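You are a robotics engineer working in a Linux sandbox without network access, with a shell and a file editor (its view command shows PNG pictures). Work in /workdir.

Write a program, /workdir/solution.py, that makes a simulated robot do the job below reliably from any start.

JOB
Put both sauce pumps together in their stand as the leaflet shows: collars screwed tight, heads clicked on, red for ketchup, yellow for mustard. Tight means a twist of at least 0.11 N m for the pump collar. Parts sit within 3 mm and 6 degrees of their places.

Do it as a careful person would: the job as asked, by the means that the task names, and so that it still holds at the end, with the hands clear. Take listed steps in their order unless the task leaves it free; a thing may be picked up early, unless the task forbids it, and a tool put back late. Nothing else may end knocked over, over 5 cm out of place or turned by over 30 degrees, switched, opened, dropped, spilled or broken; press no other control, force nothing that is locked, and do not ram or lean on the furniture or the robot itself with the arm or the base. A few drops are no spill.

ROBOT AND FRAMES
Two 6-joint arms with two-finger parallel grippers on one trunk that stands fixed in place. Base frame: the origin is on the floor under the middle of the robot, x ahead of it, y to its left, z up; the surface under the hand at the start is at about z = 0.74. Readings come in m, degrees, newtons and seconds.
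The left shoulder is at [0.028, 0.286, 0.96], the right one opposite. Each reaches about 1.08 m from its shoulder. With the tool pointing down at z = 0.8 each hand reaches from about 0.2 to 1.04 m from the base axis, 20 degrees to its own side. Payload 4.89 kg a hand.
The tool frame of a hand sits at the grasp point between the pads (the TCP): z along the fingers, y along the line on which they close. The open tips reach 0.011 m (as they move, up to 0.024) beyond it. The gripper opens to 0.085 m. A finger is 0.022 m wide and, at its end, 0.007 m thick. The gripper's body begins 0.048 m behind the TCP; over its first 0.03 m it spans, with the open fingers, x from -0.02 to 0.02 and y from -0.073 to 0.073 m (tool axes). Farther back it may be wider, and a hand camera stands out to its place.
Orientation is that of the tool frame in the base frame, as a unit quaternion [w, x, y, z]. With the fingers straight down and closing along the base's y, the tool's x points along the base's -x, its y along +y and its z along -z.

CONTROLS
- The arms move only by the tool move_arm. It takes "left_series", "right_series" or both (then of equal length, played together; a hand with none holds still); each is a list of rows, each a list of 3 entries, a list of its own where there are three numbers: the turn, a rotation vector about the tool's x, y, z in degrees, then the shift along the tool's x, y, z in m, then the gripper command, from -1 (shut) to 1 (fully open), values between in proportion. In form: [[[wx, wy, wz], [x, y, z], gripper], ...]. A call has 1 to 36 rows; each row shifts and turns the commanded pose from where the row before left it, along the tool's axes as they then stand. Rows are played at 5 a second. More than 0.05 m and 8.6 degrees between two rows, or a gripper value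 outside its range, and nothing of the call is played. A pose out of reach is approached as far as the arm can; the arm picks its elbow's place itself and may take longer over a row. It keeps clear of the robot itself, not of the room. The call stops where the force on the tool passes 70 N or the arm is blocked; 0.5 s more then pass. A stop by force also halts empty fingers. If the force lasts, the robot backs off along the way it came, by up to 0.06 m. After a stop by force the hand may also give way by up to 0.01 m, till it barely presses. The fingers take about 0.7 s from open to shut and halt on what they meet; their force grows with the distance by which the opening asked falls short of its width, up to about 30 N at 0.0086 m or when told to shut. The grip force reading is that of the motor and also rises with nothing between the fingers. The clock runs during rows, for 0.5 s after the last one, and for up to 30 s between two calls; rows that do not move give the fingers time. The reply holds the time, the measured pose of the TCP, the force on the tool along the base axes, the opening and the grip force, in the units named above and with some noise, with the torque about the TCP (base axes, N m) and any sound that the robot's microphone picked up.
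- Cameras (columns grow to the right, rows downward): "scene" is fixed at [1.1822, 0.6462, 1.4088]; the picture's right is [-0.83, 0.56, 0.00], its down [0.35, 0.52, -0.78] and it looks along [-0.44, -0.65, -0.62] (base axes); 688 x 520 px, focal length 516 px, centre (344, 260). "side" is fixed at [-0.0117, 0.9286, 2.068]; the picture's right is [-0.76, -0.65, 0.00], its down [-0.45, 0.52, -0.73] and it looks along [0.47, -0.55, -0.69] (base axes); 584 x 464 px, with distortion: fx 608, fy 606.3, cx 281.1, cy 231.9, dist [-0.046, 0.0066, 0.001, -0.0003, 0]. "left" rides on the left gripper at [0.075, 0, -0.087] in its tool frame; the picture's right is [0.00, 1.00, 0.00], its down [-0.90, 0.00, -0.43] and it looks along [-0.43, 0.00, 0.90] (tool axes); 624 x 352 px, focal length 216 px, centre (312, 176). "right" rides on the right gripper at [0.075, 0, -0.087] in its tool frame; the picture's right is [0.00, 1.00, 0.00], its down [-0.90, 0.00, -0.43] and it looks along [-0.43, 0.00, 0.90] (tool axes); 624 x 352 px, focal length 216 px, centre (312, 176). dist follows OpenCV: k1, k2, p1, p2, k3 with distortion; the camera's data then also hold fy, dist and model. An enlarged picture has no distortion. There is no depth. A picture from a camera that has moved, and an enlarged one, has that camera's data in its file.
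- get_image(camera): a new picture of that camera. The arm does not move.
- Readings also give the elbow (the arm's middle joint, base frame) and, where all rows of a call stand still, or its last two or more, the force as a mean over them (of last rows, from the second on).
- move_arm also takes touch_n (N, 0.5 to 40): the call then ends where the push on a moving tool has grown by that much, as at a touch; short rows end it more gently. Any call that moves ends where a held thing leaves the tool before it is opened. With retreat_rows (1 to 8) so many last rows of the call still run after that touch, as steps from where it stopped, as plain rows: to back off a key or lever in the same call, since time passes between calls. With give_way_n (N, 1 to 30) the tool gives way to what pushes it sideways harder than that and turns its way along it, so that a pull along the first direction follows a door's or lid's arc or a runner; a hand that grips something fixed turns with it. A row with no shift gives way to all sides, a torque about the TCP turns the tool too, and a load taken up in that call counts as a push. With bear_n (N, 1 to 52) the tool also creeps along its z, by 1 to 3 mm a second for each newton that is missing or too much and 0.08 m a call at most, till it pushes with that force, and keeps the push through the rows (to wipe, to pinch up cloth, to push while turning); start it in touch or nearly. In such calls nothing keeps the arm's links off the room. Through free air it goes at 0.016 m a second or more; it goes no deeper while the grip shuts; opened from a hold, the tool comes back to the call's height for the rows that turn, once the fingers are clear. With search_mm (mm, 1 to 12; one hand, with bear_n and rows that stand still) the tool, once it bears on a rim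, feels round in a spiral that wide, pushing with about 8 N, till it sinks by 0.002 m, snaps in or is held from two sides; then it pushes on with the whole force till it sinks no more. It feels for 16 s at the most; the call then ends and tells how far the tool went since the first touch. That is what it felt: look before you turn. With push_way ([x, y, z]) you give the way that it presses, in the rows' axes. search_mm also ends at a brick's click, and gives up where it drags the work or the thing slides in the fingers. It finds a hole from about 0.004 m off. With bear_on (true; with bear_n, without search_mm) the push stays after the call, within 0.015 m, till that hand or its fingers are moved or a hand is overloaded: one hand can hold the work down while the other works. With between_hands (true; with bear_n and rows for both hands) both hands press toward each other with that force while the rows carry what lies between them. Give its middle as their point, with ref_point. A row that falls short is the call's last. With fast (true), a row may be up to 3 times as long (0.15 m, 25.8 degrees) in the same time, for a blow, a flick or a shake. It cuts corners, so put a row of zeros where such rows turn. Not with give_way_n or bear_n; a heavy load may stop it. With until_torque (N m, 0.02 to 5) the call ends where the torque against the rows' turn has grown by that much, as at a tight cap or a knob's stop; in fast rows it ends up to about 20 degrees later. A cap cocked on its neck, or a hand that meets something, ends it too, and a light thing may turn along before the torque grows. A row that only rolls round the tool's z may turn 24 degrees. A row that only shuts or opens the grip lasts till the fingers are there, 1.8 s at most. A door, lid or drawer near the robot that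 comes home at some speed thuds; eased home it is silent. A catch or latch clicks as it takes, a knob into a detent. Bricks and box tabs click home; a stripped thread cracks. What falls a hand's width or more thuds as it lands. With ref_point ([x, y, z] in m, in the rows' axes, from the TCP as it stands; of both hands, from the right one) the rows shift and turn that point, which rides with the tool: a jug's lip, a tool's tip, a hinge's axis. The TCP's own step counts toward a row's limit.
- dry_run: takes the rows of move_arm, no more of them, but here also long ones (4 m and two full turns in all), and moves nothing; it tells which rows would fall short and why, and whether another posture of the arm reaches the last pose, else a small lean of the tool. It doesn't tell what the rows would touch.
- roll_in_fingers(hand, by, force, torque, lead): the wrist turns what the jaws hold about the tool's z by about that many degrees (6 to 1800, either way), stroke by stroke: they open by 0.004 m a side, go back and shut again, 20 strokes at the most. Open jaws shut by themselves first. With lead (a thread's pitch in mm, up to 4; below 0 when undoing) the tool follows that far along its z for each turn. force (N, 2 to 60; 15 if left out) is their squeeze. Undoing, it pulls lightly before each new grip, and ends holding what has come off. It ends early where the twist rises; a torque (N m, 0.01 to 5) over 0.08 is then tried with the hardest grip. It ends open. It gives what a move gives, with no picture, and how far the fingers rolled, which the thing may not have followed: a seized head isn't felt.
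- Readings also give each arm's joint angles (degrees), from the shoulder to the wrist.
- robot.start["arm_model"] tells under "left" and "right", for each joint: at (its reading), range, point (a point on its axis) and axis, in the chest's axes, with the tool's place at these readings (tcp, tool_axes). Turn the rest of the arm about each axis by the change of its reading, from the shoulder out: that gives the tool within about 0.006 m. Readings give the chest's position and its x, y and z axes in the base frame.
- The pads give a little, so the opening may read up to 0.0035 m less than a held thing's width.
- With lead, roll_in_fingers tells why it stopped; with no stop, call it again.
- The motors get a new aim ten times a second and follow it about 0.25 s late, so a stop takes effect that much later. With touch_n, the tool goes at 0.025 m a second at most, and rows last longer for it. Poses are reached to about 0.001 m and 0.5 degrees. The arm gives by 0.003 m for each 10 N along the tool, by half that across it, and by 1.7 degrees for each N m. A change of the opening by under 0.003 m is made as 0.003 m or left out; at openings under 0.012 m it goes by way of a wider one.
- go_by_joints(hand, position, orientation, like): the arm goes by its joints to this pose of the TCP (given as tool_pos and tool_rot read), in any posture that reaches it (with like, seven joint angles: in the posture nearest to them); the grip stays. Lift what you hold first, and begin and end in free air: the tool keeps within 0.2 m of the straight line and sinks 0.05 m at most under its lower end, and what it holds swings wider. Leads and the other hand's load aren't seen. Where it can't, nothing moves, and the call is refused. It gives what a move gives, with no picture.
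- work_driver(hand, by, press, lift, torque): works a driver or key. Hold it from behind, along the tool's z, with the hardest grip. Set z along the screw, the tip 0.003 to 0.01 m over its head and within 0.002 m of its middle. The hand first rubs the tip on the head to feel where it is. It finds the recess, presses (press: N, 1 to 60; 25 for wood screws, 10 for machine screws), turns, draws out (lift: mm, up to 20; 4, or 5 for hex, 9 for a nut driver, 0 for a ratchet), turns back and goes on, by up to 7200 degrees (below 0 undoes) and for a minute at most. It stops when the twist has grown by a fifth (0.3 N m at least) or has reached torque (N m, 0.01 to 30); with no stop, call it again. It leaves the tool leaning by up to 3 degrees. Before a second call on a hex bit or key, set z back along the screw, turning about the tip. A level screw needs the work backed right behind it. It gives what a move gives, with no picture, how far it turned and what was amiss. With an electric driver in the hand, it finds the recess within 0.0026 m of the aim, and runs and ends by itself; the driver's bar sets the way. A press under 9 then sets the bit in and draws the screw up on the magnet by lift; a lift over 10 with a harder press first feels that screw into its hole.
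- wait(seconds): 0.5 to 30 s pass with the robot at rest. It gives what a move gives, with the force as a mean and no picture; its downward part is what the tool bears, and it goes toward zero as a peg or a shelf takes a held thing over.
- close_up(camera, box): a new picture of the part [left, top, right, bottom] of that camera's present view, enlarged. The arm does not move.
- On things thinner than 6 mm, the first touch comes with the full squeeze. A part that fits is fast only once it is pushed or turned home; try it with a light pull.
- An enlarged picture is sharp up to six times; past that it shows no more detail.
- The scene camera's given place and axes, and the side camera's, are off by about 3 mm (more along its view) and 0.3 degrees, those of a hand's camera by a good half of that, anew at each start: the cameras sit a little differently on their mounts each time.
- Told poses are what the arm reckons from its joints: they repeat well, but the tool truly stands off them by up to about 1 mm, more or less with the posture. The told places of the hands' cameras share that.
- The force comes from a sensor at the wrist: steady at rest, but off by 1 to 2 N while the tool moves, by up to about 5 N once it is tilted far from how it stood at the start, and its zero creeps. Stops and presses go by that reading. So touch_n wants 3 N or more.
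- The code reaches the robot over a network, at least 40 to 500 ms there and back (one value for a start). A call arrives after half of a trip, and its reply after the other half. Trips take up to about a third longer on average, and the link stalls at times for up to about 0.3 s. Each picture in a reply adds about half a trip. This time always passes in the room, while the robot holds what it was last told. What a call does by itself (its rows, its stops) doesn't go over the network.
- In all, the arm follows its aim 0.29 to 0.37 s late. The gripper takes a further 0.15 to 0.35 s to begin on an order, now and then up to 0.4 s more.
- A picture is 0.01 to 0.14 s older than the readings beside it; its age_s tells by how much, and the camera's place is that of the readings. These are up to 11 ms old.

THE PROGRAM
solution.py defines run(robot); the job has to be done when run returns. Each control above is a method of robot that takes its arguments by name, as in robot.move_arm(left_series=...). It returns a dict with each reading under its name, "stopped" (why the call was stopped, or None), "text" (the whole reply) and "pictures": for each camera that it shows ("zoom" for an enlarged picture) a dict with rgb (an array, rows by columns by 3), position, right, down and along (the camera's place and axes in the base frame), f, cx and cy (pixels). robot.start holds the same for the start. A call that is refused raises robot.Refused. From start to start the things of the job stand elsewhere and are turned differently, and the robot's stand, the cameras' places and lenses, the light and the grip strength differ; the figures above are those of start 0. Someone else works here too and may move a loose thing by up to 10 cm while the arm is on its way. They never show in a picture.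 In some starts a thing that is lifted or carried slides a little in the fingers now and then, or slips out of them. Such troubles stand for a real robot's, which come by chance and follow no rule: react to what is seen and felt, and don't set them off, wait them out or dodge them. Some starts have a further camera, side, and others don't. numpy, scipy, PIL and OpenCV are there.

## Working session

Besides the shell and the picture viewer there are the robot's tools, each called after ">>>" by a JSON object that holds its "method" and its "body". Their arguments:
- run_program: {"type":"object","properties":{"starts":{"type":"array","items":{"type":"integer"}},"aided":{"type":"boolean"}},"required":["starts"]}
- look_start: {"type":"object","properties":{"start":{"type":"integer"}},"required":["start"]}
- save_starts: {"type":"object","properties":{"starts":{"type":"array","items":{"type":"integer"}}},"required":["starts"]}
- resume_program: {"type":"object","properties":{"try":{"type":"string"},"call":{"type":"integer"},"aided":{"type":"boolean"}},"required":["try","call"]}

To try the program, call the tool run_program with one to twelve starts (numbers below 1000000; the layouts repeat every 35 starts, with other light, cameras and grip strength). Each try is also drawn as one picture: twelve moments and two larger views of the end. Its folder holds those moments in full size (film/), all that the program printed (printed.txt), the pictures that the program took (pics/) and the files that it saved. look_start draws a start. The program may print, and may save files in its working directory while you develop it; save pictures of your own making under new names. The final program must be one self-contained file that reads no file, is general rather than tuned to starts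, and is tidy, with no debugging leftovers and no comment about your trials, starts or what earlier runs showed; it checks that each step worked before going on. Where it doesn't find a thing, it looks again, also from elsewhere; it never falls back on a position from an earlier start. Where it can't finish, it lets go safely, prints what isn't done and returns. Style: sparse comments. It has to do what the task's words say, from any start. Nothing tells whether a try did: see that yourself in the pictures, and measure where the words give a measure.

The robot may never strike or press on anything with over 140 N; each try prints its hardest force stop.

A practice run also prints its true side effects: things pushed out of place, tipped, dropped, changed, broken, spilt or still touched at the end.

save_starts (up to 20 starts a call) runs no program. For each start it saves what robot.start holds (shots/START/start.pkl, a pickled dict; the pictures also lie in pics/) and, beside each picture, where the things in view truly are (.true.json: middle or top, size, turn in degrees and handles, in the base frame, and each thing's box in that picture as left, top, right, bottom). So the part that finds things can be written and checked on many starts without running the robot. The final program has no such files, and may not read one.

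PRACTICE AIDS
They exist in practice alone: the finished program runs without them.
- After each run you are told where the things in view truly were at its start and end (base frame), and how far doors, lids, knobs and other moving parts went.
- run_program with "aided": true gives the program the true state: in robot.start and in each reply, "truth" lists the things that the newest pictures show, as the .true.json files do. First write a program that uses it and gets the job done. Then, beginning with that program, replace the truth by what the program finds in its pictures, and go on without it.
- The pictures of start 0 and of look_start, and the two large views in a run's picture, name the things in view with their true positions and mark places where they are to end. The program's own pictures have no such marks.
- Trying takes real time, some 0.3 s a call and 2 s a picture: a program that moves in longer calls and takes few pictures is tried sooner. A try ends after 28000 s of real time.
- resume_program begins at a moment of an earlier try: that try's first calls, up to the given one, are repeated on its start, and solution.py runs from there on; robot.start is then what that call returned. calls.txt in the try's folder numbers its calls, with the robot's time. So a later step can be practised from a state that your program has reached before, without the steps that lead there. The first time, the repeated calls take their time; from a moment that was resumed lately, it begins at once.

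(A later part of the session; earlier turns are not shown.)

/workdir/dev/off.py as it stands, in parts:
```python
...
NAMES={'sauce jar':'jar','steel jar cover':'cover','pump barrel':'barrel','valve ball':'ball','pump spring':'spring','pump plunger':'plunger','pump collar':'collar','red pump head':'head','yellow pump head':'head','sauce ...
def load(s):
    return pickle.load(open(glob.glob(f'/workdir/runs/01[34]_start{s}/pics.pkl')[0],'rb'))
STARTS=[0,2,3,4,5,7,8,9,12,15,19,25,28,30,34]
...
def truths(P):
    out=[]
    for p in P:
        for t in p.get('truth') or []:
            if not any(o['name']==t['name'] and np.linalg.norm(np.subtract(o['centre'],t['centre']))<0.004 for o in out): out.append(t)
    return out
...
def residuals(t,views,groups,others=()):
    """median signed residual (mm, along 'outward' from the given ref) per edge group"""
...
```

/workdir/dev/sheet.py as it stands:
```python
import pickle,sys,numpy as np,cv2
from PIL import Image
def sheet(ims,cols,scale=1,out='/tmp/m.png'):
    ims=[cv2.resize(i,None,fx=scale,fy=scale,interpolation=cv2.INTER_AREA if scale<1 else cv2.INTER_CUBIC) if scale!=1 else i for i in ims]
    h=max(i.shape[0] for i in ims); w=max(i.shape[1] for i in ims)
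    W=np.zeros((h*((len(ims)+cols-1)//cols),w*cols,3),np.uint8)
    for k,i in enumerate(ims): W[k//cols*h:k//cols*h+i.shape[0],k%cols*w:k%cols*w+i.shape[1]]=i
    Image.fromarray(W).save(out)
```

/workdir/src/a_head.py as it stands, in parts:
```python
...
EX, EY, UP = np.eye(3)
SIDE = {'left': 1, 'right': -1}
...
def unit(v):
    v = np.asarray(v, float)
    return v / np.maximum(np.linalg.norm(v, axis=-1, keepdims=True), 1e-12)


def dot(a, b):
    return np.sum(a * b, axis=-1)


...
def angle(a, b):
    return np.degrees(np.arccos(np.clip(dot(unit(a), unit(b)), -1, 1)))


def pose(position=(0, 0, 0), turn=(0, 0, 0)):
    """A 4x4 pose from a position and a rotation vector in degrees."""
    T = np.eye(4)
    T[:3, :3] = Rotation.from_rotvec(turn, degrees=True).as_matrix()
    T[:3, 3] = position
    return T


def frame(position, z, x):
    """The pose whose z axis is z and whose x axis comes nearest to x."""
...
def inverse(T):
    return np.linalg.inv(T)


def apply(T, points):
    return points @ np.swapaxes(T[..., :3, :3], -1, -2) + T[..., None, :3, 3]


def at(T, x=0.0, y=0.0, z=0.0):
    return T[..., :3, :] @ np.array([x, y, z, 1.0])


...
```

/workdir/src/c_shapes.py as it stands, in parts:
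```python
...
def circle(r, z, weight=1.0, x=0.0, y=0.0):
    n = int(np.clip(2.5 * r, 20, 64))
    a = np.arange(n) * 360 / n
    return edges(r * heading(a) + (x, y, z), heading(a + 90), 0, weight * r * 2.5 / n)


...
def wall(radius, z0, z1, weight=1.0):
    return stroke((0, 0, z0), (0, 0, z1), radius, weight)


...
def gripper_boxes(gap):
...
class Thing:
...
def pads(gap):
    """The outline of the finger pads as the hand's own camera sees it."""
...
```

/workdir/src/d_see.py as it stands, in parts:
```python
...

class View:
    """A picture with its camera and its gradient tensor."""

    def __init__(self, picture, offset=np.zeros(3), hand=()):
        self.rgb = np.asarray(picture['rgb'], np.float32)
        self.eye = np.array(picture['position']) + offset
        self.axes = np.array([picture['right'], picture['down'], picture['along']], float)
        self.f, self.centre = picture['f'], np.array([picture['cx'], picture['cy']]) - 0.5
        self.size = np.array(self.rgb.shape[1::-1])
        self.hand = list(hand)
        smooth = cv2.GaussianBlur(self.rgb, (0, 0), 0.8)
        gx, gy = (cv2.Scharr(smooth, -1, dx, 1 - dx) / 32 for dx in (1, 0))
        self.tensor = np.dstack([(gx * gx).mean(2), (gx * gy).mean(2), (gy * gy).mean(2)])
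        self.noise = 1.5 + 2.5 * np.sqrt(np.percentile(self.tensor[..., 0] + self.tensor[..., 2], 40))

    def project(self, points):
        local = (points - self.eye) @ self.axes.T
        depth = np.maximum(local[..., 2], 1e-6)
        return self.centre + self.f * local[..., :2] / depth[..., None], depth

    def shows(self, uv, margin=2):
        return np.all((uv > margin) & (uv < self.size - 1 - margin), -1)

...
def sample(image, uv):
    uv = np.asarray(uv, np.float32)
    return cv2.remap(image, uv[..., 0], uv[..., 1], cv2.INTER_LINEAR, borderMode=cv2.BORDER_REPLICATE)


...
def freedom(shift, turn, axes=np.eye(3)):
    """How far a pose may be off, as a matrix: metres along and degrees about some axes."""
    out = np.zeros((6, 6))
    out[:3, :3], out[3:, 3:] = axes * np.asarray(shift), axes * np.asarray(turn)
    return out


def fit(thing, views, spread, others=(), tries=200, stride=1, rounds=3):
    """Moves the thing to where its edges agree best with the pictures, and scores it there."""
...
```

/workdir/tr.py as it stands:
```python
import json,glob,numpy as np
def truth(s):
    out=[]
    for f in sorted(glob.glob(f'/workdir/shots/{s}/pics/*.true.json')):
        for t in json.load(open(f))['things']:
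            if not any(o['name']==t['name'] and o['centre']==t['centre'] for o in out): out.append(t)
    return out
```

```bash
cd /workdir; python3 - <<'EOF'
s=open('src/d_see.py').read()
s=s.replace('''class View:
    """A picture with its camera and its gradient tensor."""

    def __init__(self, picture, offset=np.zeros(3), hand=()):
        self.rgb = np.asarray(picture['rgb'], np.float32)
        self.eye = np.array(picture['position']) + offset
        self.axes = np.array([picture['right'], picture['down'], picture['along']], float)
''','''MOUNT = frame((0.075, 0, -0.087), (-0.4314, 0, 0.9021), EY)


class View:
    """A hand camera's picture, with the camera's pose, the tool's pose and the picture's gradient tensor."""

    def __init__(self, picture, mount_error, gap):
        self.rgb = np.asarray(picture['rgb'], np.float32)
        camera = frame(picture['position'], picture['along'], np.array(picture['right']))
        self.eye, self.axes, self.tool = at(camera, *mount_error), camera[:3, :3].T, camera @ inverse(MOUNT)
        self.hand = [(self.tool @ box.T, box) for box in gripper_boxes(gap)[:-3]]
''').replace("        self.hand = list(hand)\n","")
s+='''def mount_error(picture, gap):
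    """Where the camera sits off its told place, in its own axes, from the look of the open fingers."""
    view = View(picture, np.zeros(3), gap)
    view.hand = []
    fingers = Thing('pads', view.tool, shape=pads(gap))
    fit(fingers, [view], freedom((0.0015, 0.0015, 0.004), 0, view.axes.T), tries=1500)
    return view.axes @ (view.tool - fingers.T)[:3, 3], fingers.score


'''
open('src/d_see.py','w').write(s)
EOF
cat >> dev/off.py <<'EOF'
def views_of(P,tags=('survey',)):
    cal={p['hand']:mount_error(p,0.0852)[0] for p in P if p['tag']=='open'}
    out=[]
    for p in P:
        if p['tag'] in tags:
            v=View(p,cal[p['hand']],p['state'][p['hand']+'_finger_gap']); v.tag=p['tag']; v.name=p['hand']; out.append(v)
    return out
def from_truth(t):
    k=NAMES.get(t['name'])
    if k is None: return None
    c=np.array(t['centre']); H=SHAPES[k].height
    return k,c,t['tilt'],t['yaw']
def regress(r,circ=True):
    r=r[r[:,7]>0.3]
    if len(r)<10: return None
    rad=unit(r[:,:3]*(1,1,0)); A=np.c_[dot(r[:,3:6],rad),r[:,5]]*1e-3; b=r[:,6]; w=r[:,7]/np.linalg.norm(r[:,3:6],axis=1)*1000
    x=np.zeros(2)
    for i in range(8):
        e=(b-A@x)*1000/np.linalg.norm(r[:,3:6],axis=1); ww=w/(1+(e/0.3)**2)
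        x=np.linalg.solve(A.T@(A*ww[:,None]**2)+np.eye(2)*1e-1,A.T@(b*ww**2))
    return x,np.median(np.abs(e)),len(r)
EOF
cat > /tmp/t5.py <<'EOF'
exec(open('/workdir/dev/off.py').read())
G={'46,10':circle(46,10),'46,6':circle(46,6),'21.5,22':circle(21.5,22),'21.5,10':circle(21.5,10),'16.3,22':circle(16.3,22),'14.8,20.5':circle(14.8,20.5),'14.8,6':circle(14.8,6),'wall':wall(21.5,11,21)}
R={k:[] for k in G};N={k:0 for k in G};DZ=[]
for s in STARTS:
    P=load(s); TR=truths(P); V=views_of(P,('cover',))
    for h in SIDE:
        C=[v for v in V if v.name==h]
        if len(C)<4: continue
        c=[np.array(t['centre']) for t in TR if 'cover' in t['name'] and t['centre'][1]*SIDE[h]>0][0]
        t=Thing('cover',pose(c-(0,0,0.011))); fit(t,C,freedom(0.003,(2,2,0)),tries=400)
        one=[]
        for v in C:
            u=Thing('cover',t.T.copy()); fit(u,[v],freedom(0.002,0)); one.append((u.middle-t.middle)*1000)
        print(s,h[0],(t.middle-c)*1000,angle(t.axis,UP).round(1),round(t.score,2),np.mean(one,0),np.std(one,0))
        for k,r in zip(G,residuals(t,C,G.values())): R[k].append(r)
for k in G:
    r=np.vstack(R[k]); print(k,len(r),r[:,7].mean().round(2),regress(r))
EOF
python3 /tmp/t5.py
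```

```text
2 l [ 0.42  1.28 -1.68] 1.0 0.47 [ 0.1  -0.2  -1.17] [0.3  0.63 0.82]
2 r [-0.21 -0.6  -1.31] 0.4 0.49 [-0.03 -0.01 -0.29] [0.39 0.42 0.29]
3 l [ 2.26 -0.96 -0.73] 0.3 0.49 [-0.   -0.18 -0.93] [0.45 0.46 0.63]
3 r [ 0.48  0.49 -0.68] 0.3 0.52 [-0.   -0.05 -0.55] [0.4  0.31 0.26]
4 l [1.06 1.19 0.03] 0.7 0.48 [ 0.1  -0.25 -1.22] [0.5  0.5  0.77]
4 r [ 0.55 -0.58 -1.19] 0.2 0.57 [-0.01  0.03 -0.45] [0.31 0.13 0.14]
5 l [-0.18 -0.42 -1.59] 0.9 0.58 [-0.04 -0.11 -0.85] [0.37 0.22 0.48]
5 r [ 0.29 -0.89 -1.76] 0.1 0.52 [-0.15  0.06  0.07] [0.47 0.38 0.38]
7 l [ 1.29  0.11 -2.76] 1.4 0.57 [-0.11 -0.07 -0.49] [0.28 0.18 0.74]
7 r [-0.38 -0.1  -1.18] 0.3 0.55 [-0.01 -0.03 -0.37] [0.29 0.21 0.29]
9 l [ 1.18 -1.74 -1.48] 0.9 0.53 [-0.08 -0.16 -1.16] [0.35 0.46 0.64]
9 r [-0.73  0.89 -0.23] 1.0 0.42 [ 0.34 -0.04 -0.74] [0.51 0.46 0.35]
12 l [ 0.29  1.42 -1.35] 0.8 0.49 [-0.06 -0.23 -1.27] [0.43 0.57 0.59]
12 r [-0.17 -0.28 -0.56] 0.1 0.53 [ 0.17  0.05 -0.98] [0.47 0.31 0.41]
15 l [ 1.52 -0.43 -1.93] 1.1 0.56 [ 0.06 -0.   -0.57] [0.13 0.24 0.72]
15 r [-0.5   0.73 -0.64] 0.1 0.55 [ 0.13 -0.09 -0.38] [0.34 0.2  0.24]
19 l [ 1.27 -0.45 -1.16] 0.9 0.46 [-0.04 -0.05 -1.42] [0.63 0.34 0.55]
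19 r [-0.46  0.3  -1.06] 0.2 0.58 [ 0.01 -0.   -0.41] [0.31 0.17 0.1 ]
25 l [-0.13  1.35 -2.12] 0.8 0.55 [-0.05 -0.13 -0.87] [0.3  0.38 0.57]
25 r [ 0.32 -1.21  0.13] 0.1 0.55 [ 0.04 -0.02 -0.21] [0.2  0.2  0.08]
28 l [-1.3  -0.03 -2.07] 0.8 0.58 [ 0.01 -0.04 -0.48] [0.19 0.2  0.52]
28 r [ 1.02 -0.35 -0.41] 0.2 0.54 [ 0.02 -0.03 -1.05] [0.58 0.27 0.52]
34 l [ 1.06 -0.18 -2.  ] 0.5 0.58 [ 0.02  0.05 -0.42] [0.12 0.25 0.6 ]
34 r [-0.45  0.12 -0.78] 0.3 0.54 [ 0.11 -0.03 -0.73] [0.44 0.27 0.14]
46,10 7521 0.82 (array([-0.15,  0.15]), np.float64(0.21692439300586858), 7458)
46,6 3891 0.84 (array([-0.08,  0.65]), np.float64(0.2823328174613942), 3864)
21.5,22 6254 0.74 (array([-0.09, -0.1 ]), np.float64(0.20017152327183851), 5880)
21.5,10 3080 0.72 (array([-0.02,  0.67]), np.float64(0.25123947075043285), 2860)
16.3,22 4720 0.82 (array([0.27, 0.44]), np.float64(0.2419216077114626), 4646)
14.8,20.5 4366 0.75 (array([0.37, 0.21]), np.float64(0.2574472185487087), 4193)
14.8,6 2509 0.75 (array([0.37, 1.13]), np.float64(0.2901087884970483), 2397)
wall 944 0.79 (array([-0.06,  0.  ]), np.float64(0.2356021620752277), 923)
```

```bash
cd /workdir; cat > /tmp/t6.py <<'EOF'
exec(open('/workdir/dev/off.py').read())
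def mosaic(V,z,x0,x1,y0,y1,res,grid=0.01):
    xs=np.arange(x1,x0,-res); ys=np.arange(y1,y0,-res)
    X=np.stack(np.broadcast_arrays(xs[:,None],ys[None],z),-1); S=[]
    for v in V:
        uv,d=v.project(X); im=sample(v.rgb,uv); im[~v.shows(uv)]=np.nan; S.append(im)
    im=np.nan_to_num(np.nanmean(S,0)).astype(np.uint8)
    for g in np.arange(-100,130)*grid:
        i=int(round((y1-g)/res)); j=int(round((x1-g)/res))
        if 0<=i<im.shape[1]: im[:8,i]=(255,0,255); (round(g/grid)%2==0) and cv2.putText(im,str(int(round(g*1000))),(i-10,20),0,0.33,(255,0,255))
        if 0<=j<im.shape[0]: im[j,:8]=(255,0,255); (round(g/grid)%2==0) and cv2.putText(im,str(int(round(g*1000))),(10,j+4),0,0.33,(255,0,255))
    return im
import warnings; warnings.simplefilter('ignore')
V=views_of(load(3))
sheet([mosaic(V,z,0.68,1.02,y0,y0+0.3,0.0006) for y0 in(0.14,-0.44) for z in (0.748,0.756,0.764)],3)
EOF
python3 /tmp/t6.py
```

```text
(no output)
```

View /tmp/m.png

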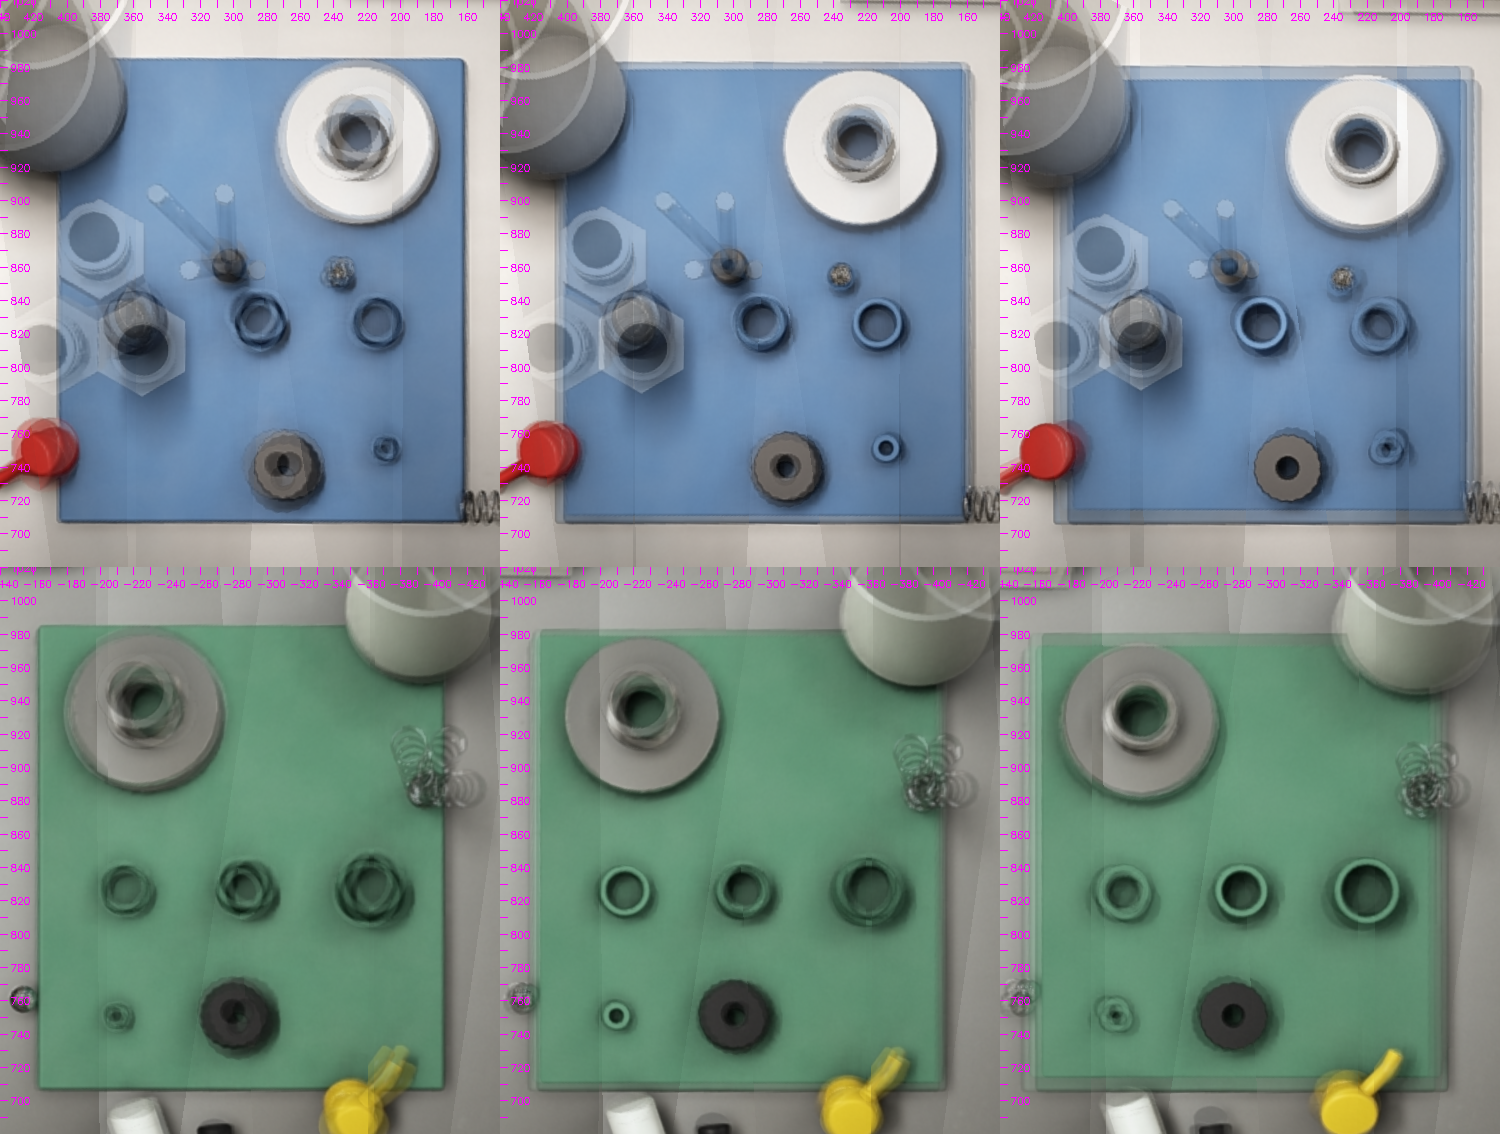

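```bash
cd /workdir; python3 - <<'EOF'
exec(open('/workdir/dev/off.py').read())
ims=[]
for s,c in ((1,'scene'),(3,'scene'),(10,'scene'),(22,'scene')):
    p=pickle.load(open(f'shots/{s}/start.pkl','rb'))['pictures'][c]; im=p['rgb'].copy()
    for g in range(0,700,50):
        im[:6,min(g,im.shape[1]-1)]=(255,0,255); cv2.putText(im,str(g),(g-10,16),0,0.35,(255,0,255))
        if g<im.shape[0]: im[g,:6]=(255,0,255); cv2.putText(im,str(g),(8,g+4),0,0.35,(255,0,255))
    ims.append(im); print(s,im.shape)
sheet(ims,2)
from tr import truth
for s in (1,3,10,22): print([t['centre'] for t in truth(s) if 'cover' in t['name']])
EOF
```

```text
1 (520, 688, 3)
3 (520, 688, 3)
10 (520, 688, 3)
22 (520, 688, 3)
[[0.88, 0.175, 0.759], [0.847, -0.219, 0.759]]
[[0.93, 0.225, 0.759], [0.93, -0.225, 0.759]]
[[0.86, 0.282, 0.759], [0.88, -0.225, 0.759]]
[[0.88, 0.225, 0.759], [0.88, -0.225, 0.759]]
```

View /tmp/m.png

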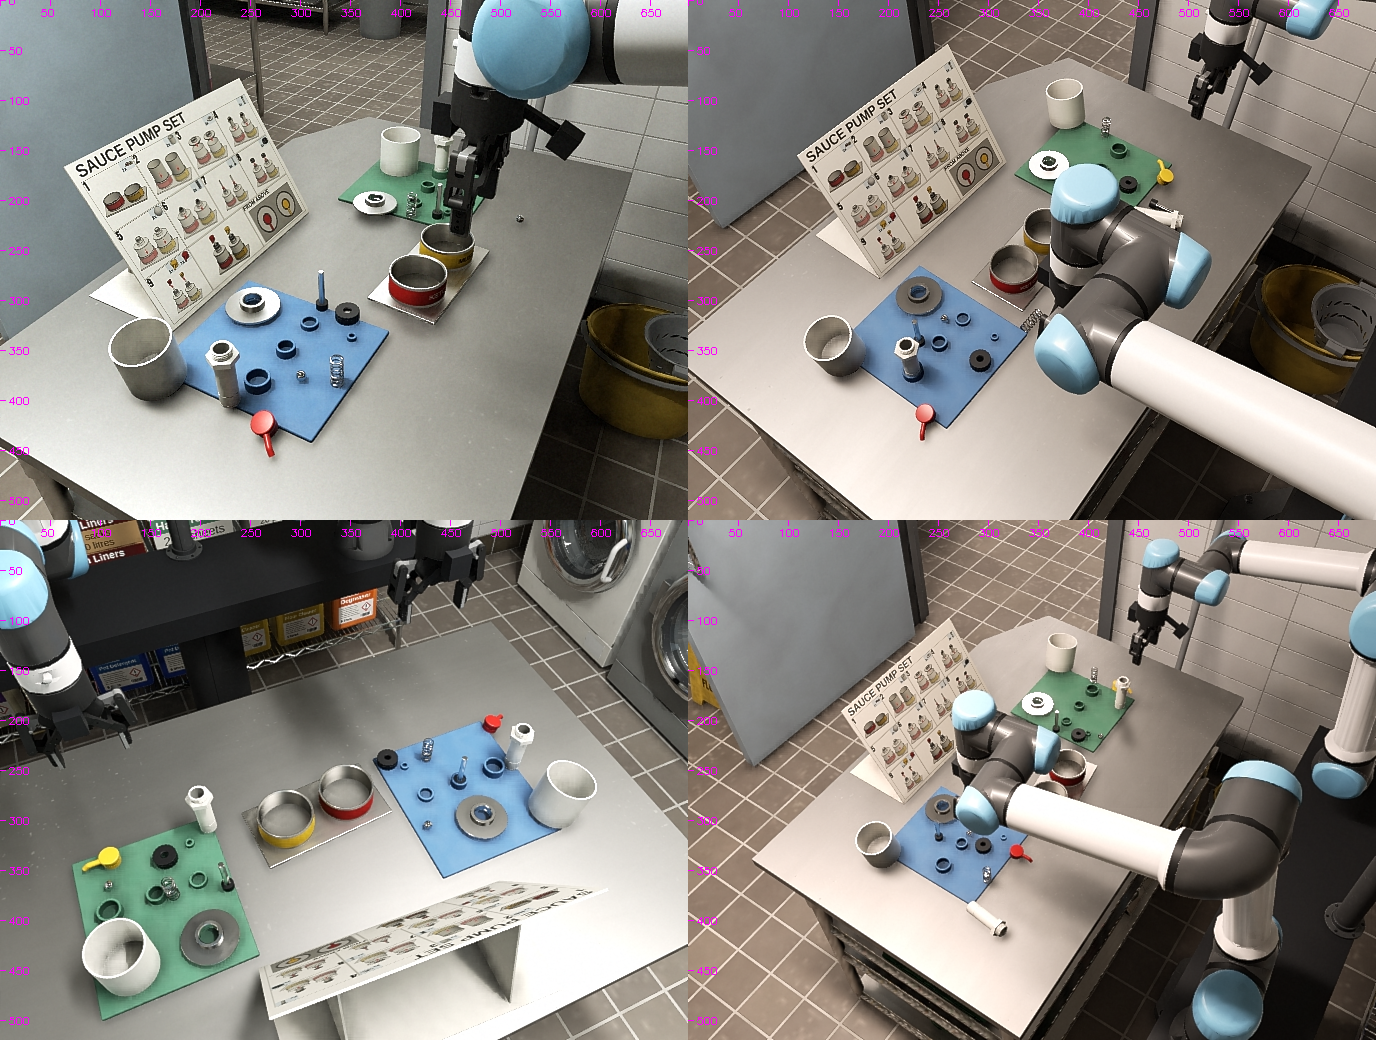

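```bash
cd /workdir; python3 - <<'EOF'
exec(open('/workdir/dev/off.py').read())
np.set_printoptions(precision=4)
off={1:(0,-0.05,0),3:(0.05,0,0),10:(0,0,0),22:(0,0,0)}
C={s:pickle.load(open(f'shots/{s}/start.pkl','rb'))['pictures']['scene'] for s in off}
def tri(obs):
    A=np.zeros((3,3));b=np.zeros(3);L=[]
    for s,(u,v) in obs.items():
        p=C[s]; x=np.array([[[u,v]]],float); K=np.array([[p['f'],0,p['cx']],[0,p.get('fy',p['f']),p['cy']],[0,0,1]])
        n=cv2.undistortPoints(x,K,np.array(p.get('dist',[0]*5),float))[0,0]
        d=unit(p['along']+n[0]*p['right']+n[1]*p['down']); M=np.eye(3)-np.outer(d,d); o=p['position']-off[s]; A+=M;b+=M@o;L.append((M,o))
    X=np.linalg.solve(A,b); return X,[round(float(np.linalg.norm(M@(X-o))),4) for M,o in L]
print(tri({1:(65,167),3:(110,153),10:(608,369),22:(154,186)}))
print(tri({1:(239,80),3:(258,44),10:(258,451),22:(263,98)}))
print(tri({1:(167,335),3:(192,277),22:(217,283),10:(501,361)}))
print(tri({1:(308,212),3:(319,176)}))
print('table corners',tri({1:(631,173),3:(622,166),22:(556,180)}),tri({22:(333,517),10:(491,101)}))
V=views_of(load(30))+views_of(load(0))
sheet([v.rgb.astype(np.uint8) for v in V[:16] if abs(v.eye[1])<0.25][:8]+[v.rgb.astype(np.uint8) for v in V[16:] if abs(v.eye[1])<0.25][:8],4,0.7)
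EOF
```

```text
(array([1.1427, 0.2575, 0.9939]), [0.045, 0.031, 0.0219, 0.0078])
(array([ 1.1006, -0.144 ,  1.0201]), [0.0497, 0.0188, 0.0525, 0.0159])
(array([0.9881, 0.2671, 0.7249]), [0.0492, 0.0371, 0.0052, 0.0202])
(array([ 1.0195, -0.21  ,  0.6568]), [0.0172, 0.0172])
table corners (array([ 0.3897, -0.5519,  0.7676]), [0.0007, 0.0079, 0.0078]) (array([0.3876, 0.6061, 0.7397]), [0.0046, 0.0046])
```

View /tmp/m.png

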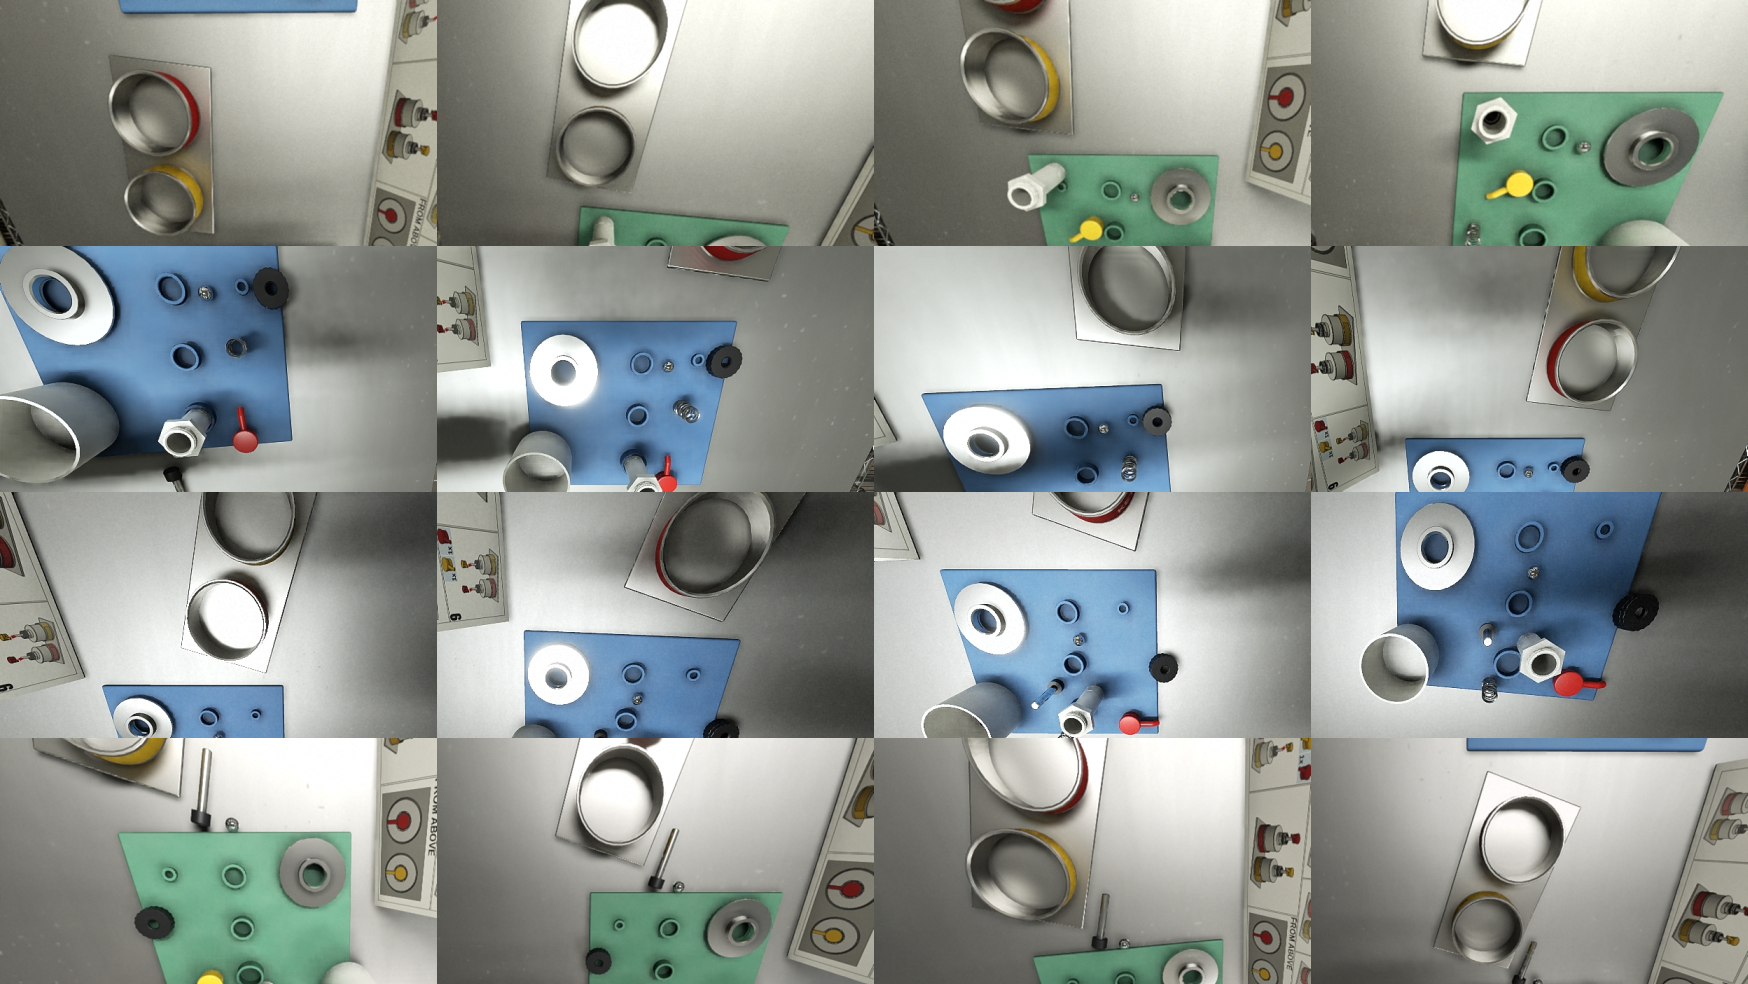

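```bash
cd /workdir; python3 - <<'EOF'
exec(open('/workdir/dev/off.py').read())
from scipy.optimize import least_squares
np.set_printoptions(precision=4)
C={s:pickle.load(open(f'shots/{s}/start.pkl','rb'))['pictures']['scene'] for s in (1,3,10,22)}
def proj(p,X):
    R=np.array([p['right'],p['down'],p['along']]); K=np.array([[p['f'],0,p['cx']],[0,p.get('fy',p['f']),p['cy']],[0,0,1]])
    return cv2.projectPoints((X-p['position'])@R.T,np.zeros(3),np.zeros(3),K,np.array(p.get('dist',[0]*5),float))[0][:,0]
obs={1:{0:(65,167),1:(239,80),2:(167,335),3:(308,212)},3:{0:(110,153),1:(258,44),2:(192,277),3:(319,176)},10:{0:(608,369),1:(258,451),2:(501,361)},22:{0:(154,186),1:(263,98),2:(217,283)}}
def corners(W,L,lean,z0,x,y,yaw):
    u=np.array([np.sin(np.radians(lean)),0,np.cos(np.radians(lean))])
    return apply(pose((x,y,z0),(0,0,yaw)),np.array([u*L+EY*W/2,u*L-EY*W/2,EY*W/2,-EY*W/2]))
def f(v):
    r=[]
    for i,s in enumerate(obs):
        uv=proj(C[s],corners(*v[:3],0.742,*v[3+3*i:6+3*i])); r+=[uv[k]-o for k,o in obs[s].items()]
    return np.ravel(r)
r=least_squares(f,[0.42,0.3,25]+[1,0,0]*4); print(r.x,r.fun.std())
ims=[]
for i,s in enumerate((1,3)):
    c=corners(*r.x[:3],0.742,*r.x[3+3*i:6+3*i]); ex=unit(c[3]-c[2]); ey=unit(c[0]-c[2]); o=(c[2]+c[3])/2
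    a=np.arange(-0.23,0.23,0.0005); b=np.arange(0.32,-0.02,-0.0005)
    X=o+a[None,:,None]*ex+b[:,None,None]*ey
    im=sample(C[s]['rgb'],proj(C[s],X.reshape(-1,3)).reshape(X.shape[:2]+(2,))-0.5)
    for g in range(-220,330,20):
        i=int((g/1000+0.23)/0.0005); j=int((0.32-g/1000)/0.0005)
        if 0<=i<im.shape[1]: im[:8,i]=(255,0,255); cv2.putText(im,str(g),(i-10,20),0,0.33,(255,0,255))
        if 0<=j<im.shape[0]: im[j,:8]=(255,0,255); cv2.putText(im,str(g),(10,j+4),0,0.33,(255,0,255))
    ims.append(im)
sheet(ims,2)
EOF
```

```text
[  0.4117   0.3072  29.343    0.9581   0.078   -1.369    1.0256   0.0362  -2.9647   0.9416   0.0546 -10.0467   0.9781   0.0668  -2.2472] 2.5988719504488063
```

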